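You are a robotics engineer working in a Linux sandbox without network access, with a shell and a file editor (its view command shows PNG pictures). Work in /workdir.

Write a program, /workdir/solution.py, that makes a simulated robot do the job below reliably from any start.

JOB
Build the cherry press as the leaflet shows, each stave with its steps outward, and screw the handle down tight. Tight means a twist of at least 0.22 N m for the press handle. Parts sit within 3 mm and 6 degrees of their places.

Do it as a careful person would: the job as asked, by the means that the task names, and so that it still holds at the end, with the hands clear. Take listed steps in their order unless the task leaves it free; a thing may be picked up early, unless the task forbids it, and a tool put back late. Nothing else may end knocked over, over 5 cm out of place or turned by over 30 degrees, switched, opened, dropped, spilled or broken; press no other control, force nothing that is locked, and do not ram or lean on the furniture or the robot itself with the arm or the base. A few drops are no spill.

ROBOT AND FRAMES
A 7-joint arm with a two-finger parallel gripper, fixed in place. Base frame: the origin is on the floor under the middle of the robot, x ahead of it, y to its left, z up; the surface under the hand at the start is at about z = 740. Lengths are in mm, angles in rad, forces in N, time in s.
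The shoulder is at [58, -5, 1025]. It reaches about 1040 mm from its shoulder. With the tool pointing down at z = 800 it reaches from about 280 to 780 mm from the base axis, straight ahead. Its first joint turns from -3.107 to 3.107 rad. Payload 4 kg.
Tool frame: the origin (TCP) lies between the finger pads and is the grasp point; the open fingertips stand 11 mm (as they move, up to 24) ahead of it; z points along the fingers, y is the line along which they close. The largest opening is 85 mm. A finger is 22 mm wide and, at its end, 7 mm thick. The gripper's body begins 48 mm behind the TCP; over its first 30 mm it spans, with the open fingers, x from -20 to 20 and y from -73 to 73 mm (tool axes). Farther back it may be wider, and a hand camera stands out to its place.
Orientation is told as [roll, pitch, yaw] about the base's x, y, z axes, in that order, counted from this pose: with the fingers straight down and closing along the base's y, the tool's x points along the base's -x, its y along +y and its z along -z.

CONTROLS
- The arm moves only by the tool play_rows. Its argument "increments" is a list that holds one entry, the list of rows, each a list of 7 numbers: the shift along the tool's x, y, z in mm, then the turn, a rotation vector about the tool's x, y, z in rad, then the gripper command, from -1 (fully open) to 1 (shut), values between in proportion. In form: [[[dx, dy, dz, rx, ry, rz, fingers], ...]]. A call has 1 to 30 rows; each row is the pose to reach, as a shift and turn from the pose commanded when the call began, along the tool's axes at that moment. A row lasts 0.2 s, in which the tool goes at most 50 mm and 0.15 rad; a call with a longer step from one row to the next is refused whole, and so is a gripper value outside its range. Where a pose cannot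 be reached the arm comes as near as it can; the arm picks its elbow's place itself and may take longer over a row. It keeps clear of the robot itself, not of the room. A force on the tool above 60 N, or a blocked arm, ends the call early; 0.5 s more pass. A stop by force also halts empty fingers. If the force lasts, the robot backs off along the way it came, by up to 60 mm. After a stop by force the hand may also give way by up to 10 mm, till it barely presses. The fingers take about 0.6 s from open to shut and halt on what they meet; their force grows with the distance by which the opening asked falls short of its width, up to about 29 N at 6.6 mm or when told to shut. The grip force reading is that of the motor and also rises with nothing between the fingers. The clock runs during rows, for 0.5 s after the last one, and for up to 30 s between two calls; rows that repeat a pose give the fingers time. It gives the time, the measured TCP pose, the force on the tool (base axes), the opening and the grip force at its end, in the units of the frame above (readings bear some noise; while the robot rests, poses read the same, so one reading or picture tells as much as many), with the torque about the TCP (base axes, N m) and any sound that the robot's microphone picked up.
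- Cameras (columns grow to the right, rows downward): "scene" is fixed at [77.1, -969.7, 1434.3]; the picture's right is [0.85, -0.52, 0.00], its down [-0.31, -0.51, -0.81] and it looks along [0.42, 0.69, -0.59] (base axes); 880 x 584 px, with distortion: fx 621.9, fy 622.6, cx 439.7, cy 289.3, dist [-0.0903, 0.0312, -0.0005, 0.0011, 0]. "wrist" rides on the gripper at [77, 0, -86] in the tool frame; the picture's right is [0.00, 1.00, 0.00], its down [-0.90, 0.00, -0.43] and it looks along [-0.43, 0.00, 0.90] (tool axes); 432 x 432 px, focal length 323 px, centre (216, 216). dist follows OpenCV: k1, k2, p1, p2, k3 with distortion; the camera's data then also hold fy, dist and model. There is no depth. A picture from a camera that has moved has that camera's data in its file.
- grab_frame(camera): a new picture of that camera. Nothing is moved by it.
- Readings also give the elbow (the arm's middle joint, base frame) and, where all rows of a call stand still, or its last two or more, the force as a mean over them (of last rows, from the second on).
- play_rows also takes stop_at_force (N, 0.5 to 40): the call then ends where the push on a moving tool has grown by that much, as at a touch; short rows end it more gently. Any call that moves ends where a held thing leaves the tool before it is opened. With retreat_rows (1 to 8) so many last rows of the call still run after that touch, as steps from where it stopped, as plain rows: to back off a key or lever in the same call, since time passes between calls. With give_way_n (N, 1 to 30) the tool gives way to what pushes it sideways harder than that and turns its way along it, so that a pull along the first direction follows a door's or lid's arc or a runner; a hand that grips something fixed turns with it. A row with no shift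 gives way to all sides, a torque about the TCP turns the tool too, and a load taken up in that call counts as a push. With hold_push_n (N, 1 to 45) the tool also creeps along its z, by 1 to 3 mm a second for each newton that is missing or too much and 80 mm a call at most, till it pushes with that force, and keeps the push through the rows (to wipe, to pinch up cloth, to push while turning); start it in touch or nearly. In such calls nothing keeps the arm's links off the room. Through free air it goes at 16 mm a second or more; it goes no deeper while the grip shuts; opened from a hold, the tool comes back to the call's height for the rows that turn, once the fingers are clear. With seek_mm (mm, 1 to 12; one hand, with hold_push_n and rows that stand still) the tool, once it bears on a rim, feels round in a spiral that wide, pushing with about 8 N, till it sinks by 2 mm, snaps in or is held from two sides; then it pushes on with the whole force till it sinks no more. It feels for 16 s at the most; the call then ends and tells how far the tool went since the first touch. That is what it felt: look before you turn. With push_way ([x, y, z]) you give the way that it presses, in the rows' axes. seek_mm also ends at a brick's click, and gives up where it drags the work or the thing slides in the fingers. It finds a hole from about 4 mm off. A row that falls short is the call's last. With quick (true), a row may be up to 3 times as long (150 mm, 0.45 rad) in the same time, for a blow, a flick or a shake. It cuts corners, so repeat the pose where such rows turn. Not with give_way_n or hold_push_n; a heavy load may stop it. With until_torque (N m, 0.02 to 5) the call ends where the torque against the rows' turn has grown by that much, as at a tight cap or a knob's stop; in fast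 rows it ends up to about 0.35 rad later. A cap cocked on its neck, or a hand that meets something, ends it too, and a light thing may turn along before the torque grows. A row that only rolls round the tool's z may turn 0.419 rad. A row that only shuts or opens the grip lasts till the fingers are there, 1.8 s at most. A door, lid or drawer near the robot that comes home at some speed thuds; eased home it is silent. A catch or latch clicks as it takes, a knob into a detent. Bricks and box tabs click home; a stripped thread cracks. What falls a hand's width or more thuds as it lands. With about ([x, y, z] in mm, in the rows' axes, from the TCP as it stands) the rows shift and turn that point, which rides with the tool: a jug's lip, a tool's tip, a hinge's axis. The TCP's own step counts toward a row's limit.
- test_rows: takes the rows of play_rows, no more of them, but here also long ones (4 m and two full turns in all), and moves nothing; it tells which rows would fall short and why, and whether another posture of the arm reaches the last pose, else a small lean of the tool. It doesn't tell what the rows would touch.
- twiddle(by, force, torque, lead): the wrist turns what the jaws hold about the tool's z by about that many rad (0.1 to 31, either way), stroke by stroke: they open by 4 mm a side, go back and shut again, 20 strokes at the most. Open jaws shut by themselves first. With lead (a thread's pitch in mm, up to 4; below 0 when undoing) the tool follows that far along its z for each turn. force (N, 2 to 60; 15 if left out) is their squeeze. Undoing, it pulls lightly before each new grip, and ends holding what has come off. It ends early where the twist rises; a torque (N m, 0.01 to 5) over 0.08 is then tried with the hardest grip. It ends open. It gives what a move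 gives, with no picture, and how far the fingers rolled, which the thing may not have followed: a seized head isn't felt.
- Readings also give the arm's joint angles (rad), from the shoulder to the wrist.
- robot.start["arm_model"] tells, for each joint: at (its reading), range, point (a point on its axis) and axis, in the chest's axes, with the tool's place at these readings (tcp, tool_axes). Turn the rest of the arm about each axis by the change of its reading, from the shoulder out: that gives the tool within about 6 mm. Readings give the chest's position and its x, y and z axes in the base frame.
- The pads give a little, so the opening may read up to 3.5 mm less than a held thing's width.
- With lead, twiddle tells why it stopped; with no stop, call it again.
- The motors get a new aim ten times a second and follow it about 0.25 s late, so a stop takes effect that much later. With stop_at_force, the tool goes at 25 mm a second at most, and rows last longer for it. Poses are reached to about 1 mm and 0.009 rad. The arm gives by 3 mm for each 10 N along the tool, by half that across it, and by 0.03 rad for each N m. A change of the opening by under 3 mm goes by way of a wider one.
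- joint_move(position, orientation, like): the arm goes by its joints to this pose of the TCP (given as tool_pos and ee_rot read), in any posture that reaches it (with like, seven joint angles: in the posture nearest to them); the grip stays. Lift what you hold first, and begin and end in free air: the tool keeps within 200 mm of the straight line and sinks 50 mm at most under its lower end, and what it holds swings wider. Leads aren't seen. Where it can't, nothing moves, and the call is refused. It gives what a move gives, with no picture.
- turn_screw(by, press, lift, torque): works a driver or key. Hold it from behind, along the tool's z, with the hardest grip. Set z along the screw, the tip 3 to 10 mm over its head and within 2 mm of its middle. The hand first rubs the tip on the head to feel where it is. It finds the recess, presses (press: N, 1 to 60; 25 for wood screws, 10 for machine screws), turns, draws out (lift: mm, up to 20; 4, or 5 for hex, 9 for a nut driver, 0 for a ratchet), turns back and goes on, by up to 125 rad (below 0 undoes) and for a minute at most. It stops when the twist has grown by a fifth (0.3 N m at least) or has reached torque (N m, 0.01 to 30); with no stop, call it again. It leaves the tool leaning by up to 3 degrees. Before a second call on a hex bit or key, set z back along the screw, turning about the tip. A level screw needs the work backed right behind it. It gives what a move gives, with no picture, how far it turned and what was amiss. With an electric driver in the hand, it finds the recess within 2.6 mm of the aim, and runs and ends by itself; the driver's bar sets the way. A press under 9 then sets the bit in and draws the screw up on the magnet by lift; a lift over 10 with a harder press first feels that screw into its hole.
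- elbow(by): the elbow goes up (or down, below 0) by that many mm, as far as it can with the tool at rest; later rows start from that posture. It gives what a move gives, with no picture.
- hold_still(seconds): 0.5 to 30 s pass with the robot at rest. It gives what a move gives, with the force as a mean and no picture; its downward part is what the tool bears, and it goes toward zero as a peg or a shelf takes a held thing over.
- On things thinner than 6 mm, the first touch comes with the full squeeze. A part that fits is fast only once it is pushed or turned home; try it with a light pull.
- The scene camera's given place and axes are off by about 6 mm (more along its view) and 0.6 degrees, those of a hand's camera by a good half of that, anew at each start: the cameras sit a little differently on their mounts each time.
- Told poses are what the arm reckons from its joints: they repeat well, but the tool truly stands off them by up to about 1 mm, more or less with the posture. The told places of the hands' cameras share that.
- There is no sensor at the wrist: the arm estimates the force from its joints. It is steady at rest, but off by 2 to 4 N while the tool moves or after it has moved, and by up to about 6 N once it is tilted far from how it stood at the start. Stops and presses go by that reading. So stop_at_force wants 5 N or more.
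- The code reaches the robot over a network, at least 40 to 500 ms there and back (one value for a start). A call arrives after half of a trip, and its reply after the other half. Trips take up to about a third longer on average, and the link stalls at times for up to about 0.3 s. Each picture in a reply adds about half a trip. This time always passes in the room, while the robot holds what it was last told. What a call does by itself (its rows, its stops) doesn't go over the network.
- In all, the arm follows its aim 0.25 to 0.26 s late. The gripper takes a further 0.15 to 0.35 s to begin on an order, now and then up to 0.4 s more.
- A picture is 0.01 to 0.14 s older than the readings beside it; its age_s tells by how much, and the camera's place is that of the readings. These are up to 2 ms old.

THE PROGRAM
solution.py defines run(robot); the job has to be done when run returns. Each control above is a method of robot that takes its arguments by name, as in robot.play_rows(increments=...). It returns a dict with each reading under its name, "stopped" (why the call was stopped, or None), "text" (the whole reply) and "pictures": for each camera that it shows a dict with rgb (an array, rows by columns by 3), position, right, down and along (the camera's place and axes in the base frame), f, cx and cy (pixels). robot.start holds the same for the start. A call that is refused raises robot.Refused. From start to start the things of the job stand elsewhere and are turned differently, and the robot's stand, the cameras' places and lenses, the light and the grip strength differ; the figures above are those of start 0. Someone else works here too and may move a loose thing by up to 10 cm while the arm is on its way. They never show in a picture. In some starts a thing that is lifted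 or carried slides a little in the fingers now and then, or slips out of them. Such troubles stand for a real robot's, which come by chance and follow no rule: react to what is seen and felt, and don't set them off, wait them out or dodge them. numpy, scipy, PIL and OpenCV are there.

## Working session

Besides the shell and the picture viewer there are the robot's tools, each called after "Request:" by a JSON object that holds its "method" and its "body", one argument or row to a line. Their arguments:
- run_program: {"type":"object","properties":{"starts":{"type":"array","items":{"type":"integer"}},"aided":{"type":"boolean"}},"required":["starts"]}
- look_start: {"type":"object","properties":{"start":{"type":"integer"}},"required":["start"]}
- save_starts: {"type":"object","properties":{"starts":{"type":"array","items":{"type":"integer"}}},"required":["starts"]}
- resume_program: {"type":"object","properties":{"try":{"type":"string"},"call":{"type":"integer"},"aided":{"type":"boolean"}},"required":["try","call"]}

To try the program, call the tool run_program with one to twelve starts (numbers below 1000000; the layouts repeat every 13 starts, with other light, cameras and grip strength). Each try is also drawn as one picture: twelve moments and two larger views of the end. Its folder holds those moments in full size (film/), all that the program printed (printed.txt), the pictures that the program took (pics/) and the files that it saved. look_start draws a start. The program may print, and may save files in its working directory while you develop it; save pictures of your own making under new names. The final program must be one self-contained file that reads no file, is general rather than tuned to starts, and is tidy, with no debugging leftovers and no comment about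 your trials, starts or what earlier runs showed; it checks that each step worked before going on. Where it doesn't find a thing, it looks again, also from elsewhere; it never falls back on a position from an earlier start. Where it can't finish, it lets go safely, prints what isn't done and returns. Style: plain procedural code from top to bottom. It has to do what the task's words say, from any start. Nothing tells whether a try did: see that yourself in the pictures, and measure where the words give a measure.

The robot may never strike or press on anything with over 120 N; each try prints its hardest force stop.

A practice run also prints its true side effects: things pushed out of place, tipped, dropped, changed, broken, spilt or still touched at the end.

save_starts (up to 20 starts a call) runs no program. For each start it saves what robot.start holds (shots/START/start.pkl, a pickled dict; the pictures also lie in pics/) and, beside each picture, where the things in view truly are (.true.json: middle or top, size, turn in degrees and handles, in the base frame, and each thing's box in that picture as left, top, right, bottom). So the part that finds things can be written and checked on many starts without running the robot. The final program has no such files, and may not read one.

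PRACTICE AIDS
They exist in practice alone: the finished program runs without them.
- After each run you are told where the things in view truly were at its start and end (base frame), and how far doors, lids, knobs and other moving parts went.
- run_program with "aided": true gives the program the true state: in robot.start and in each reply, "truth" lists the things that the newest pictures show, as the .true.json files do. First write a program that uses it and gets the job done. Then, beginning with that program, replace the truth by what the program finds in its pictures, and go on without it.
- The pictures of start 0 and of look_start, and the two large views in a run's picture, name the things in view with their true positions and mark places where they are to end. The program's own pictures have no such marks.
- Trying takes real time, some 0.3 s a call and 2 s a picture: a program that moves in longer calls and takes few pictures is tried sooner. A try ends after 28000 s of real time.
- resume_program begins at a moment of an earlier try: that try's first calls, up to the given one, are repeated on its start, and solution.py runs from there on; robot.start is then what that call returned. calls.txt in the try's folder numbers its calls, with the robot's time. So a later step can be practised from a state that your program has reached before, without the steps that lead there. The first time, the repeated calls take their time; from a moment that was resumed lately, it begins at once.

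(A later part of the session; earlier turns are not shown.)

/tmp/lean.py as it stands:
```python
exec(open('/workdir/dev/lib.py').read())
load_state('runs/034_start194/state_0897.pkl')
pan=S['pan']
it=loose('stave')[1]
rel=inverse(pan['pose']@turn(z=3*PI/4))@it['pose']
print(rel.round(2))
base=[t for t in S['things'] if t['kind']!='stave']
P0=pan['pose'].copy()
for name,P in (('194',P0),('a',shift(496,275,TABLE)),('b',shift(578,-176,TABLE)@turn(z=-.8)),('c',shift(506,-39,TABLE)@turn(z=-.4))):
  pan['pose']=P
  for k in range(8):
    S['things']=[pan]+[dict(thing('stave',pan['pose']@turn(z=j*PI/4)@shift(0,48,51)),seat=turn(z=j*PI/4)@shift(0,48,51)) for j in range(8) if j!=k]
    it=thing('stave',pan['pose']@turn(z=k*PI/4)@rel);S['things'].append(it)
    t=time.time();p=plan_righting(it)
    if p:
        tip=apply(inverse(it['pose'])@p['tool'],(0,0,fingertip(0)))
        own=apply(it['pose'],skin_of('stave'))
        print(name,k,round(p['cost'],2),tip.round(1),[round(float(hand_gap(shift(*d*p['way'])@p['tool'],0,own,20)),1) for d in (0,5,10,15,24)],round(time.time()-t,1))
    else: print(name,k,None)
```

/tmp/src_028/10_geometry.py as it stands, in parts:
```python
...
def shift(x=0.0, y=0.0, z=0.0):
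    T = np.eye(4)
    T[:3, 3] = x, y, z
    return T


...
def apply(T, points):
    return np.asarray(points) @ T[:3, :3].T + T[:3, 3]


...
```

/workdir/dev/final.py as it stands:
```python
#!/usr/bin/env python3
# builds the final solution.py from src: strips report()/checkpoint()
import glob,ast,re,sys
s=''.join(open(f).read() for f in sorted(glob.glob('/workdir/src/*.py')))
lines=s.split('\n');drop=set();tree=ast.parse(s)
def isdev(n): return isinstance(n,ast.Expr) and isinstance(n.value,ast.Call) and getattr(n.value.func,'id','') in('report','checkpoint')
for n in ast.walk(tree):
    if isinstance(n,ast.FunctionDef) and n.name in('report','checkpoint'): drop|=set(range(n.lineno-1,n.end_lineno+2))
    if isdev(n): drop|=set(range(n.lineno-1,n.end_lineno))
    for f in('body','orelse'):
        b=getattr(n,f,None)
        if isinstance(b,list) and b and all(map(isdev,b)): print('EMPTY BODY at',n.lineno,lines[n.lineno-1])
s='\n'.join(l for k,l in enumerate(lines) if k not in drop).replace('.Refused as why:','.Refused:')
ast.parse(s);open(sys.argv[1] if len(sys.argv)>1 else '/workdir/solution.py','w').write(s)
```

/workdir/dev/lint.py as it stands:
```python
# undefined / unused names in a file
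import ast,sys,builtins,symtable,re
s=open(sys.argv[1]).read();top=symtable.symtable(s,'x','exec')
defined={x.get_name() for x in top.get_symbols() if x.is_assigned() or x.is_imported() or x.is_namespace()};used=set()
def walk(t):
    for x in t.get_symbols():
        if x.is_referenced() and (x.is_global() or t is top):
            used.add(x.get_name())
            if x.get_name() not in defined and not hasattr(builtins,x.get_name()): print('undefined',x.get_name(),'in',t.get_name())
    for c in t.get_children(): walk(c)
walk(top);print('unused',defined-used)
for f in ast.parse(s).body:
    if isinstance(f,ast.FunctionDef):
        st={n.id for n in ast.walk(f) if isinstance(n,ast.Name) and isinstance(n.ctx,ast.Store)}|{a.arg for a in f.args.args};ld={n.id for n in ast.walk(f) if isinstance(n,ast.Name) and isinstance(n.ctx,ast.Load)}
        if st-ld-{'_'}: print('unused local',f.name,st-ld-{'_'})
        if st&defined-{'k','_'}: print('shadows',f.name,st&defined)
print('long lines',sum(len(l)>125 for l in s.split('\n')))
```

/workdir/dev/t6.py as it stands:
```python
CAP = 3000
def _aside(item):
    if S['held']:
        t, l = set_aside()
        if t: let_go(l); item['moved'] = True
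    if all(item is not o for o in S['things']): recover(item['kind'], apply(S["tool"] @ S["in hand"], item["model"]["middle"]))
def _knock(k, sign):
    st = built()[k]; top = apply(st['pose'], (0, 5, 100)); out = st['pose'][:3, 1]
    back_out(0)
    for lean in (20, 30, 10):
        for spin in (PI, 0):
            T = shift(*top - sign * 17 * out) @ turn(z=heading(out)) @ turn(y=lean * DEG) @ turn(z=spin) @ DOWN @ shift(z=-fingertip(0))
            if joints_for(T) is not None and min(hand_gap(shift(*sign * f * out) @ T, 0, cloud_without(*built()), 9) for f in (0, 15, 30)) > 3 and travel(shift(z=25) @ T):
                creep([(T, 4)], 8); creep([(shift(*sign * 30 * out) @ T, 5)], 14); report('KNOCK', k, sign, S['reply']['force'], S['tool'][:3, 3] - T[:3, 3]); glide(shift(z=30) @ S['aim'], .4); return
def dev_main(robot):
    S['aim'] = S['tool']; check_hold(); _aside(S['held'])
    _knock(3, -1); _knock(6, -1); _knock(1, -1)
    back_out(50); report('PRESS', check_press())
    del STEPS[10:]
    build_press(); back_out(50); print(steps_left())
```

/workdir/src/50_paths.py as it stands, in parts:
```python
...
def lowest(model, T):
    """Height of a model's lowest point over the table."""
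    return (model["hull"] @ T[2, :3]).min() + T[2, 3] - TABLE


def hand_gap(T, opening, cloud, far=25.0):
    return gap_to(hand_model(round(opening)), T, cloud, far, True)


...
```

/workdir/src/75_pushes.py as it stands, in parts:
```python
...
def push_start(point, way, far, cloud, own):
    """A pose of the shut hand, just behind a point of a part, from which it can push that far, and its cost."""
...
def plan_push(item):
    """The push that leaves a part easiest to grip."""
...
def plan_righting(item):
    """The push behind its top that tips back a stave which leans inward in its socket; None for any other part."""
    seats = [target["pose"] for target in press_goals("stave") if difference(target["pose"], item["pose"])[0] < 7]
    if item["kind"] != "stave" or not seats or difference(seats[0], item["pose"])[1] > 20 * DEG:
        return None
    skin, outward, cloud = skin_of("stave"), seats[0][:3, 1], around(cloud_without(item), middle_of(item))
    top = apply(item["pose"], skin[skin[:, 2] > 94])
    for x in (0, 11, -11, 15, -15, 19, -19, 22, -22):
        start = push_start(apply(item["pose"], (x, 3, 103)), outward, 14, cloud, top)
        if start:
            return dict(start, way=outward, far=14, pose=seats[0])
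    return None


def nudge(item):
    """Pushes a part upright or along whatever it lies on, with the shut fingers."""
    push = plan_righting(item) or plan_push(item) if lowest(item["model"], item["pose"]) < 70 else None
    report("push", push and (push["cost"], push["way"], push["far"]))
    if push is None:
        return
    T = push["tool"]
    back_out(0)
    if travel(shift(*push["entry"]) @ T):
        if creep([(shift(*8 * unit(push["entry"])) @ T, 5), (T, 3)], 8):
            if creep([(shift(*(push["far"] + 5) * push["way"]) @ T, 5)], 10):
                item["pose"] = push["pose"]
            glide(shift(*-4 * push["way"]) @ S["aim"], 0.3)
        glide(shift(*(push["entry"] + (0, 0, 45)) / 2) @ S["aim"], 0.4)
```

```bash
cd /workdir; grep -v "check \|look\|rack " runs/035_start194/log.txt | cut -c1-150 | tail -90
```

```text
633 hold 0.813 [ 0.5 -0.  -1.4] [ 0.   0.8 -0. ] 6.8
637 hold 0.807 [-0.4  0.1  0.8] [ 0.1 -0.9  0.1] 6.8
639 hold 0.794 [ 0. -0.  0.] [-0.  -0.1 -0. ] 6.8
641 down -4 [ 0.5  0.2 -0.4] [-3.0, -1.9, 4.9] [0.26, -0.24, 0.05]
642 hold 0.8 [-0.2  0.2  0.1] [-0.3  0.  -0.1] 7.2
642 above 0.0297
652 KNOCK 3 -1 [-6.3, -1.9, 1.6] [26.8 -1.4  0.3]
659 KNOCK 6 -1 [5.0, -4.2, 0.6] [-18.   20.3   0.3]
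670 redo stave e0.80 at[597. 358. 844.] d[ 6.1 -8.7 -1.8] tilt 0/12
670 PRESS False
670 == checkpoint clock 1.2e+03 real 43 cpu 3
675 again stave e0.24 at[593. 363. 841.] d[ 1.8 -4.2 -4.8] tilt 2/12 None
684 recover stave [597.1 358.3 844.2] None
691 recover stave [559.3 401.  739.7] stave e0.56 at[591. 366. 845.] d[-0.  -1.3 -1.3] tilt 13/12
691 == checkpoint clock 1.25e+03 real 77 cpu 19
696 again stave e0.52 at[593. 365. 845.] d[ 1.8 -2.  -0.7] tilt 14/12 stave e0.54 at[589. 368. 851.] d[-1.6  1.3  5. ] tilt 11/12
698 again stave e0.42 at[590. 367. 851.] d[-0.6  0.4  5.3] tilt 12/12 stave e0.59 at[591. 366. 845.] d[ 0.4 -0.8 -0.7] tilt 12/12
698 plan stave e0.59 at[591. 366. 845.] d[ 0.4 -0.8 -0.7] tilt 12/12 None
698 push (0.16 [ 0.7 -0.7 -0. ] 14)
706 == checkpoint clock 1.28e+03 real 100 cpu 27
713 again stave e0.31 at[595. 363. 843.] d[ 2.5 -2.6 -2.3] tilt 4/11 stave e0.61 at[592. 366. 845.] d[-0.3  0.2 -0.1] tilt 11/11
715 again stave e0.58 at[592. 366. 845.] d[-0.2 -0.2 -0.1] tilt 11/11 stave e0.58 at[592. 366. 845.] d[-0.2 -0.2 -0.1] tilt 11/11
715 plan stave e0.58 at[592. 366. 845.] d[-0.2 -0.2 -0.1] tilt 11/11 None
715 push (0.16 [ 0.7 -0.7 -0. ] 14)
722 == checkpoint clock 1.32e+03 real 122 cpu 35
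729 again stave e0.27 at[595. 363. 842.] d[ 2.6 -3.  -2.8] tilt 4/11 stave e0.56 at[592. 366. 845.] d[-0.2 -0.2 -0.1] tilt 11/11
731 again stave e0.55 at[592. 366. 845.] d[-0.1 -0.4 -0.1] tilt 11/11 stave e0.55 at[592. 366. 845.] d[-0.1 -0.4 -0.1] tilt 11/11
731 plan stave e0.55 at[592. 366. 845.] d[-0.1 -0.4 -0.1] tilt 11/11 None
731 push (0.16 [ 0.7 -0.7 -0. ] 14)
738 == checkpoint clock 1.35e+03 real 143 cpu 43
745 again stave e0.30 at[594. 363. 842.] d[ 2.3 -2.6 -2.7] tilt 3/11 stave e0.56 at[591. 366. 844.] d[-0.6  0.5 -1. ] tilt 11/11
747 again stave e0.52 at[591. 366. 844.] d[-0.5 -0.  -0.9] tilt 11/11 stave e0.52 at[591. 366. 844.] d[-0.6 -0.  -0.9] tilt 11/11
747 plan stave e0.52 at[591. 366. 844.] d[-0.5 -0.  -0.9] tilt 11/11 None
747 push (0.774 [ 0.7 -0.7 -0. ] 14)
754 == checkpoint clock 1.39e+03 real 165 cpu 51
767 == checkpoint clock 1.41e+03 real 178 cpu 54
771 plan wide hoop e0.80 at[684.  74. 748.] d[-1.   0.5 -0.1] tilt 0/0 (pan lug 0.191)
775 pregrasp 0.74 0.266 [ 0.1 -0.3 -0.1]
780 hold 0.804 [-0.7  0.2 -0.3] [-0.1 -0.1  0. ] 6.8
784 hold 0.835 [-0.2 -0.1  0.1] [-0.   0.3 -0.1] 6.8
784 fixture 0.784 [ 0.  0. -0.] [-0.1  0.1  0.1]
786 hold 0.812 [-0.1 -0.   0.1] [ 0.  -0.1  0. ] 6.8
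786 fixture 0.749 [ 0. -0.  0.] [-0.1  0.   0.1]
788 down 37 [ 0.1 -0.5 36.2] [0.4, -2.2, -0.9] [0.35, 0.12, 0.11]
789 hold 0.842 [-0.2 -0.   0.3] [-0.  -0.3  0. ] 6.8
789 above -0.92
790 down 0.5 [ 0.4 -0.2  0.6] [0.4, -0.4, -0.1] [0.24, 0.24, -0.06]
791 hold 0.804 [ 0.3  0.1 -0.3] [0.  0.2 0. ] 6.8
791 above 0.189
795 left wide hoop e0.79 at[561. 401. 828.] d[ 0.3 -1.2 -1.5] tilt 1/0 [ 2.1 -0.5 -1.3] [-0.1  1.1 -0.1] True
795 == checkpoint clock 1.45e+03 real 204 cpu 56
803 plan narrow hoop e0.79 at[731. 233. 748.] d[-0.3  0.4 -0.1] tilt 0/0 (None lug 2.74)
807 pregrasp 0.798 0.377 [ 0.1 -0.2 -0.1]
812 hold 0.883 [0.  0.2 0.1] [ 0.1 -0.1  0.1] 6.8
815 hold 0.856 [0. 0. 0.] [ 0.  -0.  -0.1] 6.8
817 hold 0.814 [0. 0. 0.] [ 0.  0. -0.] 6.8
819 down -4 [ 0.8  0.6 -0. ] [-1.0, -1.1, 5.3] [0.24, 0.26, -0.07]
820 hold 0.76 [ 0.  -0.   0.2] [-0.1 -0.1  0. ] 6.8
820 above -0.249
831 == checkpoint clock 1.51e+03 real 237 cpu 61
837 plan narrow hoop e0.85 at[729. 133. 748.] d[-1.1 -0.7 -0.1] tilt 0/0 (pan lug 0.199)
841 pregrasp 0.777 0.358 [ 0.2  0.2 -0.1]
846 hold 0.901 [-0.9  0.2 -0.6] [-0.2  0.1 -0.1] 6.8
850 hold 0.871 [-0.1 -0.2  0.3] [ 0.2 -0.1  0. ] 6.8
850 fixture 0.72 [-0.1 -0.4 -0.1] [-0.1  0.1  0.2]
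852 hold 0.875 [-0.   0.1  0.1] [0. 0. 0.] 6.8
852 fixture 0.732 [0.4 0.4 0. ] [-0.1  0.   0.1]
854 down 20 [ 0.2  0.  19.6] [0.2, -1.1, -0.2] [0.32, 0.23, 0.07]
855 hold 0.878 [-0.1  0.   0.2] [ 0.1 -0.3  0.1] 6.8
855 above -0.342
856 down 0.5 [0.1 0.2 0.8] [-0.8, -1.3, -1.0] [0.24, 0.05, 0.14]
857 hold 0.764 [-0.2 -0.   0.2] [-0.1 -0.4 -0. ] 6.8
857 above 0.49
861 left narrow hoop e0.74 at[560. 402. 873.] d[-0.1 -0.1 -1.5] tilt 2/0 [ 0.7  0.7 -1.3] [0.4 1.6 0.6] True
868 == checkpoint clock 1.56e+03 real 273 cpu 66
```

```bash
cd /workdir; python3 - <<'E'
p='src/75_pushes.py';s=open(p).read()
a=s.index('    for x in (0, 11, -11');b=s.index('def nudge')
s=s[:a]+'''    starts = [push_start(apply(item["pose"], (x, y, 103)), outward, 14, cloud, top)
              for x in range(-21, 22, 3) for y in (1, 3, 5, 7)]
    firmest = min(filter(None, starts), default=None,
                  key=lambda start: hand_gap(shift(*11 * outward) @ start["tool"], 0, top, 9))
    return firmest and dict(firmest, way=outward, far=14, pose=seats[0])


'''+s[b:]
s=s.replace('push = plan_righting(item) or plan_push(item) if lowest(item["model"], item["pose"]) < 70 else None','push = (plan_righting(item) or plan_push(item)) if lowest(item["model"], item["pose"]) < 70 else None')
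open(p,'w').write(s)
E
python3 /tmp/lean.py | tail -n +5 | head -18;  python3 dev/mk.py dev/t6.py /tmp/state_0631.pkl
```

```text
194 0 None
194 1 0.16 [-17.6 -19.8 106.8] [3.1, -0.0, -2.3, -3.6, -3.7] 1.5
194 2 0.41 [-14.6 -19.1 109.9] [5.3, 1.0, -2.8, -3.2, -2.2] 1.7
194 3 0.41 [-14.6 -19.1 109.9] [5.3, 1.0, -2.8, -3.2, -2.2] 1.3
194 4 0.41 [-14.6 -19.1 109.9] [5.4, 1.0, -2.8, -3.2, -2.2] 1.0
194 5 0.41 [-14.6 -19.1 109.9] [5.4, 1.0, -2.8, -3.2, -2.2] 1.4
194 6 0.16 [ 18.3 -18.7 106.7] [3.3, -0.5, -2.0, -3.7, -3.1] 1.7
194 7 0.16 [ 18.3 -18.7 106.7] [3.3, -0.5, -2.0, -3.7, -3.1] 1.4
a 0 0.41 [-14.6 -19.1 109.9] [5.4, 1.0, -2.8, -3.2, -2.2] 1.5
a 1 0.41 [-14.6 -19.1 109.9] [5.4, 1.0, -2.8, -3.2, -2.2] 1.7
a 2 0.16 [-17.6 -19.8 106.8] [3.1, -0.0, -2.3, -3.6, -3.7] 1.4
a 3 0.41 [-14.6 -19.1 109.9] [5.4, 1.0, -2.8, -3.2, -2.2] 1.3
a 4 0.41 [-14.6 -19.1 109.9] [5.4, 1.0, -2.8, -3.2, -2.2] 1.6
a 5 0.41 [-14.6 -19.1 109.9] [5.4, 1.0, -2.8, -3.2, -2.2] 1.7
a 6 0.16 [ 18.3 -18.7 106.7] [3.3, -0.4, -2.0, -3.7, -3.1] 1.5
a 7 0.16 [-17.6 -19.8 106.8] [3.1, -0.0, -2.3, -3.6, -3.7] 1.3
b 0 0.41 [-14.6 -19.1 109.9] [5.4, 1.0, -2.8, -3.2, -2.2] 1.6
b 1 0.41 [-14.6 -19.1 109.9] [5.4, 1.0, -2.8, -3.2, -2.2] 1.7
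```

Request:
{"method": "resume_program", "body": {
  "try": "029_start194",
  "call": 631,
  "aided": true
}}

```text
start 194: the program ran to its end; ended at 1507 s after 204 calls; force stops 0; side effects: none; picture: runs/036_start194/film.png
truly, at the start (base frame, mm): cherry press pan middle [549.0, 393.0, 844.0], turned -49.0 degrees; oak stave middle [341.0, 797.0, 749.0], turned 150.0 degrees; oak stave middle [229.0, 392.0, 749.0], turned -117.0 degrees; oak stave middle [419.0, 471.0, 749.0], turned 135.0 degrees; oak stave middle [169.0, 700.0, 756.0], turned -64.0 degrees; oak stave middle [517.0, 701.0, 749.0], turned 117.0 degrees; oak stave middle [128.0, 644.0, 749.0], turned 152.0 degrees; oak stave middle [154.0, 461.0, 749.0], turned -40.0 degrees; oak stave middle [448.0, 227.0, 749.0], turned 111.0 degrees; wide hoop middle [582.0, 126.0, 748.0], turned -49.0 degrees; narrow hoop middle [731.0, 233.0, 748.0], turned 138.0 degrees; pressing plunger middle [915.0, 93.0, 790.0], turned 158.0 degrees; spacer block middle [307.0, 393.0, 748.0], turned -52.0 degrees; spacer block middle [140.0, 521.0, 748.0], turned 68.0 degrees; thrust collar middle [348.0, 278.0, 746.0], turned 72.0 degrees; press handle middle [780.0, -17.0, 756.0], turned -152.0 degrees
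truly, at the end (base frame, mm): cherry press pan middle [549.0, 393.0, 844.0], turned -49.0 degrees; oak stave middle [523.0, 445.0, 844.0], turned 41.0 degrees; oak stave middle [557.0, 345.0, 845.0], turned 177.0 degrees; oak stave middle [503.0, 405.0, 845.0], turned 86.0 degrees; oak stave middle [518.0, 364.0, 845.0], turned 132.0 degrees; oak stave middle [616.0, 398.0, 845.0], turned -94.0 degrees; oak stave middle [563.0, 459.0, 844.0], turned -4.0 degrees; oak stave middle [603.0, 440.0, 845.0], turned -49.0 degrees; oak stave middle [598.0, 359.0, 845.0], turned -139.0 degrees; wide hoop middle [561.0, 403.0, 830.0], turned -49.0 degrees; narrow hoop middle [561.0, 402.0, 875.0], turned 131.0 degrees; pressing plunger middle [915.0, 93.0, 790.0], turned 158.0 degrees; spacer block middle [307.0, 393.0, 748.0], turned -52.0 degrees; spacer block middle [140.0, 521.0, 748.0], turned 68.0 degrees; thrust collar middle [348.0, 278.0, 746.0], turned 72.0 degrees; press handle middle [780.0, -17.0, 756.0], turned -152.0 degrees
[]
calls 835 real 241 cpu 50
```

```bash
cd /workdir; grep -E "KNOCK|push|redo|left|PRESS" runs/036_start194/log.txt | cut -c1-150; python3 dev/final.py; python3 dev/lint.py solution.py; wc -l solution.py; python3 -c "import solution"; grep -n "report\|checkpoint\|pickle\|open(" solution.py; rm -rf /tmp/src_037; cp -r src /tmp/src_037; cp solution.py /tmp/solution_final_037.py; diff /tmp/solution_final_029.py solution.py | grep -c '^[<>]'
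```

```text
652 KNOCK 3 -1 [-7.8, -1.2, 2.6] [26.4 -1.7  0.2]
659 KNOCK 6 -1 [3.9, -5.3, 1.2] [-18.1  20.6   0.8]
670 redo stave e0.80 at[503. 405. 844.] d[-10.5   0.6  -1.8] tilt 0/12
670 redo stave e0.80 at[597. 358. 844.] d[ 6.1 -8.5 -1.8] tilt 0/12
670 PRESS False
690 push (0.41 [-1.   0.1  0. ] 14)
712 push (0.41 [ 0.7 -0.7 -0. ] 14)
761 left wide hoop e0.78 at[561. 402. 829.] d[-0.  -1.1 -1. ] tilt 1/0 [ 1.9  0.5 -0.7] [-0.1  0.7  0. ] True
828 left narrow hoop e0.84 at[560. 401. 874.] d[-0.6 -0.8 -0.8] tilt 1/0 [ 1.4 -0.2 -0.5] [0.2 0.5 0. ] True
unused {'run'}
unused local rule_for_rack {'way'}
unused local rule_for_table {'way', 'hold'}
unused local rule_for_plunger {'way', 'hold'}
unused local rule_for_spindle {'way', 'hold'}
unused local rule_for_handle {'hold'}
long lines 0
2403 solution.py
772:    def can_open(P):
776:    if first > 23 and can_open(T):
788:            if room > 23 and can_open(P):
124
```

Request:
{"method": "run_program", "body": {
  "starts": [206,207,208,209,210,211,212,213,214,215,216,217]
}}

```text
start 206: the program ran to its end; ended at 1621 s after 910 calls; force stops 0; side effects: none; picture: runs/037_start206/film.png
truly, at the start (base frame, mm): cherry press pan middle [486.0, 265.0, 844.0], turned -44.0 degrees; oak stave middle [555.0, 431.0, 749.0], turned -100.0 degrees; oak stave middle [443.0, 409.0, 749.0], turned 113.0 degrees; oak stave middle [160.0, 455.0, 749.0], turned -148.0 degrees; oak stave middle [153.0, 545.0, 754.0], turned -5.0 degrees; oak stave middle [510.0, 501.0, 757.0], turned -84.0 degrees; oak stave middle [487.0, 667.0, 749.0], turned 79.0 degrees; oak stave middle [345.0, 306.0, 749.0], turned 135.0 degrees; oak stave middle [620.0, 387.0, 749.0], turned -87.0 degrees; wide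 hoop middle [596.0, 73.0, 748.0], turned -50.0 degrees; narrow hoop middle [731.0, 167.0, 748.0], turned 135.0 degrees; pressing plunger middle [827.0, -43.0, 790.0], turned -140.0 degrees; spacer block middle [206.0, 323.0, 748.0], turned 138.0 degrees; spacer block middle [102.0, 413.0, 748.0], turned -78.0 degrees; thrust collar middle [415.0, 104.0, 746.0], turned 79.0 degrees; press handle middle [722.0, -137.0, 756.0], turned 122.0 degrees
truly, at the end (base frame, mm): cherry press pan middle [486.0, 265.0, 844.0], turned -44.0 degrees; oak stave middle [454.0, 315.0, 844.0], turned 47.0 degrees; oak stave middle [536.0, 235.0, 844.0], turned -134.0 degrees; oak stave middle [497.0, 218.0, 844.0], turned -179.0 degrees; oak stave middle [535.0, 316.0, 845.0], turned -44.0 degrees; oak stave middle [456.0, 234.0, 845.0], turned 136.0 degrees; oak stave middle [495.0, 332.0, 844.0], turned 1.0 degrees; oak stave middle [438.0, 274.0, 844.0], turned 91.0 degrees; oak stave middle [553.0, 275.0, 844.0], turned -89.0 degrees; wide hoop middle [496.0, 275.0, 830.0], turned -44.0 degrees; narrow hoop middle [495.0, 275.0, 875.0], turned 136.0 degrees; pressing plunger middle [495.0, 275.0, 840.0], turned -90.0 degrees; spacer block middle [495.0, 276.0, 898.0], turned 136.0 degrees; spacer block middle [496.0, 275.0, 914.0], turned -134.0 degrees; thrust collar middle [495.0, 276.0, 928.0], turned 97.0 degrees; press handle middle [496.0, 275.0, 950.0], turned 128.0 degrees
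The press is built and its handle is tight.

start 207: the program ran to its end; ended at 1997 s after 1119 calls; force stops 0; side effects: none; picture: runs/037_start207/film.png
truly, at the start (base frame, mm): cherry press pan middle [549.0, 393.0, 844.0], turned -49.0 degrees; oak stave middle [341.0, 797.0, 749.0], turned 150.0 degrees; oak stave middle [229.0, 392.0, 749.0], turned -117.0 degrees; oak stave middle [419.0, 471.0, 749.0], turned 135.0 degrees; oak stave middle [169.0, 700.0, 756.0], turned -64.0 degrees; oak stave middle [517.0, 701.0, 749.0], turned 117.0 degrees; oak stave middle [128.0, 644.0, 749.0], turned 152.0 degrees; oak stave middle [154.0, 461.0, 749.0], turned -40.0 degrees; oak stave middle [448.0, 227.0, 749.0], turned 111.0 degrees; wide hoop middle [582.0, 126.0, 748.0], turned -49.0 degrees; narrow hoop middle [731.0, 233.0, 748.0], turned 138.0 degrees; pressing plunger middle [915.0, 93.0, 790.0], turned 158.0 degrees; spacer block middle [307.0, 393.0, 748.0], turned -52.0 degrees; spacer block middle [140.0, 521.0, 748.0], turned 68.0 degrees; thrust collar middle [348.0, 278.0, 746.0], turned 72.0 degrees; press handle middle [780.0, -17.0, 756.0], turned -152.0 degrees
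truly, at the end (base frame, mm): cherry press pan middle [549.0, 393.0, 844.0], turned -49.0 degrees; oak stave middle [598.0, 359.0, 844.0], turned -138.0 degrees; oak stave middle [603.0, 439.0, 845.0], turned -48.0 degrees; oak stave middle [503.0, 405.0, 844.0], turned 86.0 degrees; oak stave middle [518.0, 364.0, 845.0], turned 131.0 degrees; oak stave middle [564.0, 458.0, 844.0], turned -4.0 degrees; oak stave middle [617.0, 397.0, 844.0], turned -94.0 degrees; oak stave middle [557.0, 345.0, 844.0], turned 176.0 degrees; oak stave middle [523.0, 444.0, 845.0], turned 41.0 degrees; wide hoop middle [561.0, 401.0, 830.0], turned -49.0 degrees; narrow hoop middle [560.0, 401.0, 875.0], turned 131.0 degrees; pressing plunger middle [561.0, 401.0, 840.0], turned -165.0 degrees; spacer block middle [560.0, 401.0, 898.0], turned -49.0 degrees; spacer block middle [561.0, 401.0, 914.0], turned 41.0 degrees; thrust collar middle [559.0, 402.0, 928.0], turned 55.0 degrees; press handle middle [560.0, 402.0, 950.0], turned -117.0 degrees
The stave slipped out of the fingers.
The stave slipped out of the fingers.
The stave slipped out of the fingers.
The stave slipped out of the fingers.
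The stave slipped out of the fingers.
The stave slipped out of the fingers.
The press is built and its handle is tight.

start 208: the program ran to its end; ended at 1712 s after 929 calls; force stops 0; side effects: none; picture: runs/037_start208/film.png
truly, at the start (base frame, mm): cherry press pan middle [592.0, -177.0, 844.0], turned 87.0 degrees; oak stave middle [455.0, 108.0, 747.0], turned 154.0 degrees; oak stave middle [771.0, -98.0, 749.0], turned 105.0 degrees; oak stave middle [783.0, 82.0, 749.0], turned 43.0 degrees; oak stave middle [485.0, 33.0, 749.0], turned 13.0 degrees; oak stave middle [466.0, 166.0, 763.0], turned -16.0 degrees; oak stave middle [665.0, 247.0, 749.0], turned -113.0 degrees; oak stave middle [830.0, 86.0, 757.0], turned -59.0 degrees; oak stave middle [423.0, -117.0, 749.0], turned -93.0 degrees; wide hoop middle [433.0, -476.0, 748.0], turned 70.0 degrees; narrow hoop middle [645.0, -380.0, 748.0], turned -90.0 degrees; pressing plunger middle [724.0, -582.0, 790.0], turned -76.0 degrees; spacer block middle [387.0, 131.0, 748.0], turned 178.0 degrees; spacer block middle [492.0, 317.0, 748.0], turned -156.0 degrees; thrust collar middle [411.0, -260.0, 746.0], turned -64.0 degrees; press handle middle [553.0, -671.0, 756.0], turned 128.0 degrees
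truly, at the end (base frame, mm): cherry press pan middle [592.0, -177.0, 844.0], turned 87.0 degrees; oak stave middle [622.0, -138.0, 844.0], turned -48.0 degrees; oak stave middle [575.0, -233.0, 844.0], turned 177.0 degrees; oak stave middle [541.0, -133.0, 845.0], turned 42.0 degrees; oak stave middle [617.0, -219.0, 844.0], turned -138.0 degrees; oak stave middle [522.0, -173.0, 845.0], turned 87.0 degrees; oak stave middle [537.0, -214.0, 844.0], turned 132.0 degrees; oak stave middle [635.0, -179.0, 845.0], turned -93.0 degrees; oak stave middle [581.0, -119.0, 844.0], turned -3.0 degrees; wide hoop middle [579.0, -176.0, 830.0], turned 87.0 degrees; narrow hoop middle [580.0, -176.0, 875.0], turned -94.0 degrees; pressing plunger middle [579.0, -176.0, 840.0], turned 6.0 degrees; spacer block middle [579.0, -176.0, 914.0], turned 177.0 degrees; spacer block middle [579.0, -176.0, 898.0], turned 87.0 degrees; thrust collar middle [579.0, -175.0, 928.0], turned -32.0 degrees; press handle middle [578.0, -176.0, 950.0], turned -161.0 degrees
The press is built and its handle is tight.

start 209: the program ran to its end; ended at 1767 s after 963 calls; force stops 0; side effects: none; picture: runs/037_start209/film.png
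truly, at the start (base frame, mm): cherry press pan middle [689.0, 55.0, 844.0], turned -89.0 degrees; oak stave middle [908.0, 347.0, 749.0], turned -24.0 degrees; oak stave middle [581.0, 319.0, 759.0], turned 160.0 degrees; oak stave middle [685.0, 459.0, 749.0], turned -104.0 degrees; oak stave middle [717.0, 190.0, 749.0], turned -92.0 degrees; oak stave middle [738.0, 495.0, 749.0], turned -109.0 degrees; oak stave middle [578.0, 260.0, 749.0], turned -13.0 degrees; oak stave middle [468.0, 262.0, 749.0], turned -165.0 degrees; oak stave middle [649.0, 223.0, 767.0], turned 171.0 degrees; wide hoop middle [568.0, -169.0, 748.0], turned 2.0 degrees; narrow hoop middle [765.0, -152.0, 748.0], turned -96.0 degrees; pressing plunger middle [701.0, -338.0, 790.0], turned 111.0 degrees; spacer block middle [512.0, 143.0, 748.0], turned -152.0 degrees; spacer block middle [549.0, 445.0, 748.0], turned 69.0 degrees; thrust collar middle [501.0, -38.0, 746.0], turned -72.0 degrees; press handle middle [574.0, -483.0, 756.0], turned -29.0 degrees
truly, at the end (base frame, mm): cherry press pan middle [689.0, 55.0, 844.0], turned -89.0 degrees; oak stave middle [661.0, 95.0, 844.0], turned 47.0 degrees; oak stave middle [701.0, 113.0, 844.0], turned 1.0 degrees; oak stave middle [759.0, 57.0, 845.0], turned -89.0 degrees; oak stave middle [742.0, 97.0, 844.0], turned -44.0 degrees; oak stave middle [703.0, -1.0, 845.0], turned -179.0 degrees; oak stave middle [744.0, 17.0, 844.0], turned -134.0 degrees; oak stave middle [664.0, 15.0, 844.0], turned 136.0 degrees; oak stave middle [645.0, 54.0, 845.0], turned 92.0 degrees; wide hoop middle [703.0, 57.0, 830.0], turned 92.0 degrees; narrow hoop middle [702.0, 57.0, 875.0], turned -89.0 degrees; pressing plunger middle [702.0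, 56.0, 840.0], turned 137.0 degrees; spacer block middle [702.0, 55.0, 914.0], turned -179.0 degrees; spacer block middle [703.0, 55.0, 898.0], turned 91.0 degrees; thrust collar middle [702.0, 55.0, 928.0], turned -68.0 degrees; press handle middle [703.0, 56.0, 950.0], turned 24.0 degrees
The press is built and its handle is tight.

start 210: the program ran to its end; ended at 1661 s after 935 calls; force stops 0; side effects: none; picture: runs/037_start210/film.png
truly, at the start (base frame, mm): cherry press pan middle [466.0, 366.0, 844.0], turned -41.0 degrees; oak stave middle [44.0, 483.0, 749.0], turned -71.0 degrees; oak stave middle [578.0, 523.0, 749.0], turned 79.0 degrees; oak stave middle [314.0, 794.0, 749.0], turned 102.0 degrees; oak stave middle [472.0, 591.0, 749.0], turned -30.0 degrees; oak stave middle [121.0, 497.0, 760.0], turned -36.0 degrees; oak stave middle [59.0, 677.0, 749.0], turned 36.0 degrees; oak stave middle [176.0, 349.0, 749.0], turned -70.0 degrees; oak stave middle [472.0, 512.0, 749.0], turned 77.0 degrees; wide hoop middle [542.0, 127.0, 748.0], turned -30.0 degrees; narrow hoop middle [657.0, 264.0, 748.0], turned -46.0 degrees; pressing plunger middle [848.0, 186.0, 790.0], turned -123.0 degrees; spacer block middle [234.0, 447.0, 748.0], turned -38.0 degrees; spacer block middle [125.0, 449.0, 748.0], turned 146.0 degrees; thrust collar middle [326.0, 261.0, 746.0], turned -29.0 degrees; press handle middle [733.0, -17.0, 756.0], turned 97.0 degrees
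truly, at the end (base frame, mm): cherry press pan middle [466.0, 366.0, 844.0], turned -41.0 degrees; oak stave middle [418.0, 373.0, 844.0], turned 94.0 degrees; oak stave middle [479.0, 320.0, 844.0], turned -177.0 degrees; oak stave middle [532.0, 380.0, 844.0], turned -86.0 degrees; oak stave middle [518.0, 338.0, 844.0], turned -131.0 degrees; oak stave middle [437.0, 334.0, 845.0], turned 138.0 degrees; oak stave middle [513.0, 419.0, 845.0], turned -42.0 degrees; oak stave middle [471.0, 433.0, 844.0], turned 4.0 degrees; oak stave middle [432.0, 414.0, 844.0], turned 49.0 degrees; wide hoop middle [476.0, 377.0, 830.0], turned -41.0 degrees; narrow hoop middle [475.0, 376.0, 875.0], turned -41.0 degrees; pressing plunger middle [475.0, 377.0, 840.0], turned -70.0 degrees; spacer block middle [475.0, 377.0, 914.0], turned -132.0 degrees; spacer block middle [476.0, 377.0, 898.0], turned 139.0 degrees; thrust collar middle [475.0, 376.0, 928.0], turned -43.0 degrees; press handle middle [475.0, 376.0, 950.0], turned 100.0 degrees
The press is built and its handle is tight.

start 211: the program ran to its end; ended at 1682 s after 921 calls; force stops 0; side effects: none; picture: runs/037_start211/film.png
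truly, at the start (base frame, mm): cherry press pan middle [520.0, 238.0, 844.0], turned -45.0 degrees; oak stave middle [126.0, 344.0, 749.0], turned -108.0 degrees; oak stave middle [618.0, 371.0, 749.0], turned -25.0 degrees; oak stave middle [226.0, 603.0, 749.0], turned -148.0 degrees; oak stave middle [584.0, 484.0, 755.0], turned -147.0 degrees; oak stave middle [283.0, 617.0, 757.0], turned 77.0 degrees; oak stave middle [405.0, 139.0, 749.0], turned -20.0 degrees; oak stave middle [578.0, 444.0, 749.0], turned 150.0 degrees; oak stave middle [576.0, 60.0, 749.0], turned -16.0 degrees; wide hoop middle [663.0, -76.0, 748.0], turned 127.0 degrees; narrow hoop middle [745.0, 135.0, 748.0], turned -126.0 degrees; pressing plunger middle [847.0, 19.0, 790.0], turned 86.0 degrees; spacer block middle [260.0, 259.0, 748.0], turned 11.0 degrees; spacer block middle [144.0, 430.0, 748.0], turned 60.0 degrees; thrust collar middle [370.0, 145.0, 746.0], turned 118.0 degrees; press handle middle [812.0, -188.0, 756.0], turned 120.0 degrees
truly, at the end (base frame, mm): cherry press pan middle [520.0, 238.0, 844.0], turned -45.0 degrees; oak stave middle [490.0, 288.0, 844.0], turned 45.0 degrees; oak stave middle [587.0, 247.0, 844.0], turned -90.0 degrees; oak stave middle [489.0, 207.0, 845.0], turned 135.0 degrees; oak stave middle [570.0, 288.0, 845.0], turned -44.0 degrees; oak stave middle [473.0, 248.0, 844.0], turned 90.0 degrees; oak stave middle [531.0, 191.0, 844.0], turned 180.0 degrees; oak stave middle [571.0, 207.0, 844.0], turned -135.0 degrees; wide hoop middle [530.0, 247.0, 830.0], turned 135.0 degrees; narrow hoop middle [531.0, 247.0, 875.0], turned -45.0 degrees; pressing plunger middle [530.0, 247.0, 840.0], turned 136.0 degrees; spacer block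 middle [531.0, 248.0, 914.0], turned 45.0 degrees; spacer block middle [531.0, 247.0, 898.0], turned -45.0 degrees; thrust collar middle [531.0, 248.0, 928.0], turned 121.0 degrees; press handle middle [530.0, 248.0, 950.0], turned 102.0 degrees; stave holder middle [355.0, 434.0, 749.0], turned -47.0 degrees
The press is built and its handle is tight.

start 212: the program ran to its end; ended at 1810 s after 896 calls; force stops 0; side effects: none; picture: runs/037_start212/film.png
truly, at the start (base frame, mm): cherry press pan middle [492.0, -40.0, 844.0], turned -90.0 degrees; oak stave middle [616.0, 411.0, 749.0], turned 91.0 degrees; oak stave middle [401.0, 40.0, 749.0], turned -4.0 degrees; oak stave middle [750.0, 157.0, 749.0], turned 5.0 degrees; oak stave middle [668.0, 262.0, 757.0], turned -42.0 degrees; oak stave middle [537.0, 342.0, 759.0], turned 165.0 degrees; oak stave middle [699.0, 183.0, 747.0], turned -169.0 degrees; oak stave middle [323.0, 225.0, 749.0], turned -93.0 degrees; oak stave middle [711.0, -36.0, 749.0], turned -44.0 degrees; wide hoop middle [368.0, -309.0, 748.0], turned -6.0 degrees; narrow hoop middle [569.0, -323.0, 748.0], turned -80.0 degrees; pressing plunger middle [556.0, -559.0, 790.0], turned 53.0 degrees; spacer block middle [321.0, 53.0, 748.0], turned -164.0 degrees; spacer block middle [329.0, 308.0, 748.0], turned 65.0 degrees; thrust collar middle [298.0, -73.0, 746.0], turned 80.0 degrees; press handle middle [412.0, -573.0, 756.0], turned -136.0 degrees
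truly, at the end (base frame, mm): cherry press pan middle [492.0, -40.0, 844.0], turned -90.0 degrees; oak stave middle [466.0, 1.0, 844.0], turned 45.0 degrees; oak stave middle [507.0, 18.0, 844.0], turned 0.0 degrees; oak stave middle [546.0, 1.0, 844.0], turned -45.0 degrees; oak stave middle [564.0, -40.0, 845.0], turned -90.0 degrees; oak stave middle [507.0, -96.0, 844.0], turned -180.0 degrees; oak stave middle [467.0, -80.0, 844.0], turned 136.0 degrees; oak stave middle [547.0, -80.0, 844.0], turned -135.0 degrees; oak stave middle [450.0, -40.0, 845.0], turned 90.0 degrees; wide hoop middle [507.0, -39.0, 830.0], turned 90.0 degrees; narrow hoop middle [506.0, -38.0, 875.0], turned -89.0 degrees; pressing plunger middle [507.0, -39.0, 840.0], turned 143.0 degrees; spacer block middle [507.0, -38.0, 914.0], turned -180.0 degrees; spacer block middle [506.0, -39.0, 898.0], turned 90.0 degrees; thrust collar middle [507.0, -39.0, 928.0], turned 98.0 degrees; press handle middle [506.0, -40.0, 950.0], turned -125.0 degrees
The stave slipped out of the fingers.
The press is built and its handle is tight.

start 213: the program ran to its end; ended at 1852 s after 950 calls; force stops 0; side effects: none; picture: runs/037_start213/film.png
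truly, at the start (base frame, mm): cherry press pan middle [381.0, -388.0, 844.0], turned -135.0 degrees; oak stave middle [370.0, -271.0, 749.0], turned -58.0 degrees; oak stave middle [644.0, -350.0, 758.0], turned -149.0 degrees; oak stave middle [503.0, -302.0, 761.0], turned 138.0 degrees; oak stave middle [742.0, -331.0, 749.0], turned -80.0 degrees; oak stave middle [411.0, -83.0, 749.0], turned 107.0 degrees; oak stave middle [757.0, -218.0, 749.0], turned 111.0 degrees; oak stave middle [575.0, -450.0, 749.0], turned -114.0 degrees; oak stave middle [258.0, -281.0, 749.0], turned 118.0 degrees; wide hoop middle [145.0, -446.0, 748.0], turned -25.0 degrees; narrow hoop middle [272.0, -589.0, 748.0], turned -137.0 degrees; pressing plunger middle [124.0, -767.0, 790.0], turned -71.0 degrees; spacer block middle [436.0, -153.0, 748.0], turned -132.0 degrees; spacer block middle [581.0, -24.0, 748.0], turned 22.0 degrees; thrust collar middle [368.0, -195.0, 746.0], turned -53.0 degrees; press handle middle [-4.0, -577.0, 756.0], turned 39.0 degrees
truly, at the end (base frame, mm): cherry press pan middle [381.0, -388.0, 844.0], turned -135.0 degrees; oak stave middle [431.0, -359.0, 845.0], turned -45.0 degrees; oak stave middle [448.0, -399.0, 844.0], turned -91.0 degrees; oak stave middle [350.0, -358.0, 845.0], turned 45.0 degrees; oak stave middle [333.0, -398.0, 844.0], turned 90.0 degrees; oak stave middle [390.0, -342.0, 844.0], turned 0.0 degrees; oak stave middle [350.0, -439.0, 844.0], turned 135.0 degrees; oak stave middle [390.0, -455.0, 844.0], turned 179.0 degrees; oak stave middle [431.0, -439.0, 845.0], turned -135.0 degrees; wide hoop middle [391.0, -398.0, 830.0], turned 45.0 degrees; narrow hoop middle [390.0, -399.0, 875.0], turned -135.0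 degrees; pressing plunger middle [390.0, -399.0, 840.0], turned -35.0 degrees; spacer block middle [391.0, -399.0, 898.0], turned -135.0 degrees; spacer block middle [390.0, -400.0, 914.0], turned -45.0 degrees; thrust collar middle [390.0, -398.0, 928.0], turned -85.0 degrees; press handle middle [390.0, -398.0, 950.0], turned 43.0 degrees
The stave slipped out of the fingers.
The stave slipped out of the fingers.
The stave slipped out of the fingers.
The press is built and its handle is tight.

start 214: the program ran to its end; ended at 1604 s after 929 calls; force stops 0; side effects: none; picture: runs/037_start214/film.png
truly, at the start (base frame, mm): cherry press pan middle [450.0, 379.0, 844.0], turned -45.0 degrees; oak stave middle [437.0, 545.0, 749.0], turned -32.0 degrees; oak stave middle [311.0, 782.0, 749.0], turned 110.0 degrees; oak stave middle [130.0, 711.0, 749.0], turned -43.0 degrees; oak stave middle [325.0, 451.0, 749.0], turned -45.0 degrees; oak stave middle [605.0, 569.0, 749.0], turned 13.0 degrees; oak stave middle [201.0, 401.0, 749.0], turned -92.0 degrees; oak stave middle [206.0, 478.0, 749.0], turned -157.0 degrees; oak stave middle [601.0, 441.0, 752.0], turned -42.0 degrees; wide hoop middle [505.0, 176.0, 748.0], turned -138.0 degrees; narrow hoop middle [739.0, 244.0, 748.0], turned 140.0 degrees; pressing plunger middle [725.0, -78.0, 790.0], turned -123.0 degrees; spacer block middle [323.0, 292.0, 748.0], turned 145.0 degrees; spacer block middle [92.0, 550.0, 748.0], turned -149.0 degrees; thrust collar middle [100.0, 436.0, 746.0], turned 0.0 degrees; press handle middle [622.0, 40.0, 756.0], turned -121.0 degrees
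truly, at the end (base frame, mm): cherry press pan middle [450.0, 379.0, 844.0], turned -45.0 degrees; oak stave middle [459.0, 447.0, 844.0], turned 0.0 degrees; oak stave middle [402.0, 390.0, 844.0], turned 90.0 degrees; oak stave middle [459.0, 333.0, 844.0], turned -180.0 degrees; oak stave middle [517.0, 390.0, 844.0], turned -90.0 degrees; oak stave middle [419.0, 430.0, 844.0], turned 45.0 degrees; oak stave middle [500.0, 349.0, 845.0], turned -135.0 degrees; oak stave middle [500.0, 430.0, 845.0], turned -45.0 degrees; oak stave middle [419.0, 349.0, 845.0], turned 136.0 degrees; wide hoop middle [459.0, 390.0, 830.0], turned -45.0 degrees; narrow hoop middle [459.0, 391.0, 875.0], turned 135.0 degrees; pressing plunger middle [459.0, 390.0, 840.0], turned -50.0 degrees; spacer block middle [459.0, 391.0, 898.0], turned 135.0 degrees; spacer block middle [459.0, 391.0, 914.0], turned -135.0 degrees; thrust collar middle [459.0, 390.0, 928.0], turned -57.0 degrees; press handle middle [459.0, 389.0, 950.0], turned -113.0 degrees
The press is built and its handle is tight.

start 215: the program ran to its end; ended at 1699 s after 878 calls; force stops 0; side effects: none; picture: runs/037_start215/film.png
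truly, at the start (base frame, mm): cherry press pan middle [561.0, 281.0, 844.0], turned -138.0 degrees; oak stave middle [366.0, 107.0, 749.0], turned 29.0 degrees; oak stave middle [530.0, 443.0, 747.0], turned 152.0 degrees; oak stave middle [297.0, 267.0, 749.0], turned -91.0 degrees; oak stave middle [146.0, 322.0, 749.0], turned 102.0 degrees; oak stave middle [451.0, 534.0, 747.0], turned -138.0 degrees; oak stave middle [169.0, 517.0, 749.0], turned 45.0 degrees; oak stave middle [575.0, 438.0, 747.0], turned -38.0 degrees; oak stave middle [217.0, 238.0, 749.0], turned 49.0 degrees; wide hoop middle [541.0, 13.0, 748.0], turned -45.0 degrees; narrow hoop middle [707.0, 123.0, 748.0], turned 62.0 degrees; pressing plunger middle [880.0, -20.0, 790.0], turned -166.0 degrees; spacer block middle [407.0, 206.0, 748.0], turned -49.0 degrees; spacer block middle [242.0, 390.0, 748.0], turned -48.0 degrees; thrust collar middle [410.0, 109.0, 746.0], turned 12.0 degrees; press handle middle [805.0, -85.0, 756.0], turned 130.0 degrees
truly, at the end (base frame, mm): cherry press pan middle [561.0, 281.0, 844.0], turned -138.0 degrees; oak stave middle [532.0, 313.0, 845.0], turned 42.0 degrees; oak stave middle [626.0, 267.0, 844.0], turned -93.0 degrees; oak stave middle [608.0, 228.0, 845.0], turned -138.0 degrees; oak stave middle [612.0, 308.0, 845.0], turned -48.0 degrees; oak stave middle [573.0, 327.0, 844.0], turned -3.0 degrees; oak stave middle [513.0, 274.0, 844.0], turned 87.0 degrees; oak stave middle [567.0, 214.0, 844.0], turned 177.0 degrees; oak stave middle [528.0, 232.0, 844.0], turned 132.0 degrees; wide hoop middle [570.0, 270.0, 830.0], turned -138.0 degrees; narrow hoop middle [570.0, 270.0, 875.0], turned 42.0 degrees; pressing plunger middle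 [570.0, 270.0, 840.0], turned -147.0 degrees; spacer block middle [570.0, 270.0, 898.0], turned -137.0 degrees; spacer block middle [570.0, 270.0, 914.0], turned -48.0 degrees; thrust collar middle [570.0, 270.0, 928.0], turned 20.0 degrees; press handle middle [570.0, 271.0, 950.0], turned 128.0 degrees
The stave slipped out of the fingers.
The press is built and its handle is tight.

start 216: the program ran to its end; ended at 1767 s after 956 calls; force stops 0; side effects: none; picture: runs/037_start216/film.png
truly, at the start (base frame, mm): cherry press pan middle [535.0, 380.0, 844.0], turned -34.0 degrees; oak stave middle [196.0, 370.0, 749.0], turned 104.0 degrees; oak stave middle [271.0, 286.0, 749.0], turned 66.0 degrees; oak stave middle [431.0, 250.0, 749.0], turned 97.0 degrees; oak stave middle [476.0, 200.0, 749.0], turned -65.0 degrees; oak stave middle [217.0, 487.0, 749.0], turned 49.0 degrees; oak stave middle [433.0, 709.0, 749.0], turned 169.0 degrees; oak stave middle [345.0, 256.0, 749.0], turned 150.0 degrees; oak stave middle [163.0, 627.0, 749.0], turned 95.0 degrees; wide hoop middle [781.0, -33.0, 748.0], turned 30.0 degrees; narrow hoop middle [725.0, 239.0, 748.0], turned -41.0 degrees; pressing plunger middle [962.0, 73.0, 790.0], turned 43.0 degrees; spacer block middle [318.0, 334.0, 748.0], turned 104.0 degrees; spacer block middle [135.0, 444.0, 748.0], turned 76.0 degrees; thrust collar middle [572.0, 121.0, 746.0], turned 32.0 degrees; press handle middle [546.0, 180.0, 756.0], turned 46.0 degrees
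truly, at the end (base frame, mm): cherry press pan middle [535.0, 380.0, 844.0], turned -34.0 degrees; oak stave middle [590.0, 360.0, 844.0], turned -124.0 degrees; oak stave middle [575.0, 439.0, 845.0], turned -34.0 degrees; oak stave middle [511.0, 345.0, 845.0], turned 146.0 degrees; oak stave middle [488.0, 381.0, 844.0], turned 101.0 degrees; oak stave middle [553.0, 336.0, 844.0], turned -170.0 degrees; oak stave middle [496.0, 424.0, 844.0], turned 55.0 degrees; oak stave middle [599.0, 403.0, 844.0], turned -79.0 degrees; wide hoop middle [543.0, 392.0, 830.0], turned -35.0 degrees; narrow hoop middle [544.0, 393.0, 875.0], turned -35.0 degrees; pressing plunger middle [543.0, 393.0, 840.0], turned 128.0 degrees; spacer block middle [544.0, 392.0, 898.0], turned 146.0 degrees; spacer block middle [543.0, 392.0, 914.0], turned 56.0 degrees; thrust collar middle [543.0, 392.0, 928.0], turned 61.0 degrees; press handle middle [543.0, 392.0, 950.0], turned 79.0 degrees; stave holder middle [360.0, 534.0, 749.0], turned -46.0 degrees
The press is built and its handle is tight.

start 217: the program ran to its end; ended at 1835 s after 994 calls; force stops 0; side effects: none; picture: runs/037_start217/film.png
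truly, at the start (base frame, mm): cherry press pan middle [379.0, 450.0, 844.0], turned -45.0 degrees; oak stave middle [-7.0, 567.0, 749.0], turned 27.0 degrees; oak stave middle [270.0, 509.0, 749.0], turned 128.0 degrees; oak stave middle [155.0, 556.0, 749.0], turned 61.0 degrees; oak stave middle [265.0, 817.0, 749.0], turned 3.0 degrees; oak stave middle [81.0, 452.0, 749.0], turned 10.0 degrees; oak stave middle [493.0, 617.0, 749.0], turned 31.0 degrees; oak stave middle [416.0, 763.0, 749.0], turned -109.0 degrees; oak stave middle [176.0, 491.0, 749.0], turned -131.0 degrees; wide hoop middle [434.0, 197.0, 748.0], turned 13.0 degrees; narrow hoop middle [592.0, 368.0, 748.0], turned 47.0 degrees; pressing plunger middle [734.0, 232.0, 790.0], turned -29.0 degrees; spacer block middle [266.0, 327.0, 748.0], turned 158.0 degrees; spacer block middle [17.0, 700.0, 748.0], turned 58.0 degrees; thrust collar middle [193.0, 396.0, 746.0], turned -113.0 degrees; press handle middle [666.0, 99.0, 756.0], turned -47.0 degrees
truly, at the end (base frame, mm): cherry press pan middle [379.0, 450.0, 844.0], turned -45.0 degrees; oak stave middle [388.0, 403.0, 844.0], turned 180.0 degrees; oak stave middle [429.0, 500.0, 845.0], turned -45.0 degrees; oak stave middle [429.0, 419.0, 844.0], turned -135.0 degrees; oak stave middle [349.0, 419.0, 845.0], turned 135.0 degrees; oak stave middle [445.0, 459.0, 844.0], turned -90.0 degrees; oak stave middle [349.0, 500.0, 845.0], turned 45.0 degrees; oak stave middle [388.0, 516.0, 844.0], turned 0.0 degrees; oak stave middle [332.0, 460.0, 844.0], turned 89.0 degrees; wide hoop middle [390.0, 459.0, 830.0], turned -45.0 degrees; narrow hoop middle [390.0, 460.0, 875.0], turned 135.0 degrees; pressing plunger middle [388.0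, 459.0, 840.0], turned 19.0 degrees; spacer block middle [388.0, 459.0, 898.0], turned 135.0 degrees; spacer block middle [390.0, 460.0, 914.0], turned 45.0 degrees; thrust collar middle [390.0, 459.0, 928.0], turned -116.0 degrees; press handle middle [389.0, 460.0, 950.0], turned -54.0 degrees
The plunger slipped out of the fingers.
The press is built and its handle is tight.
```

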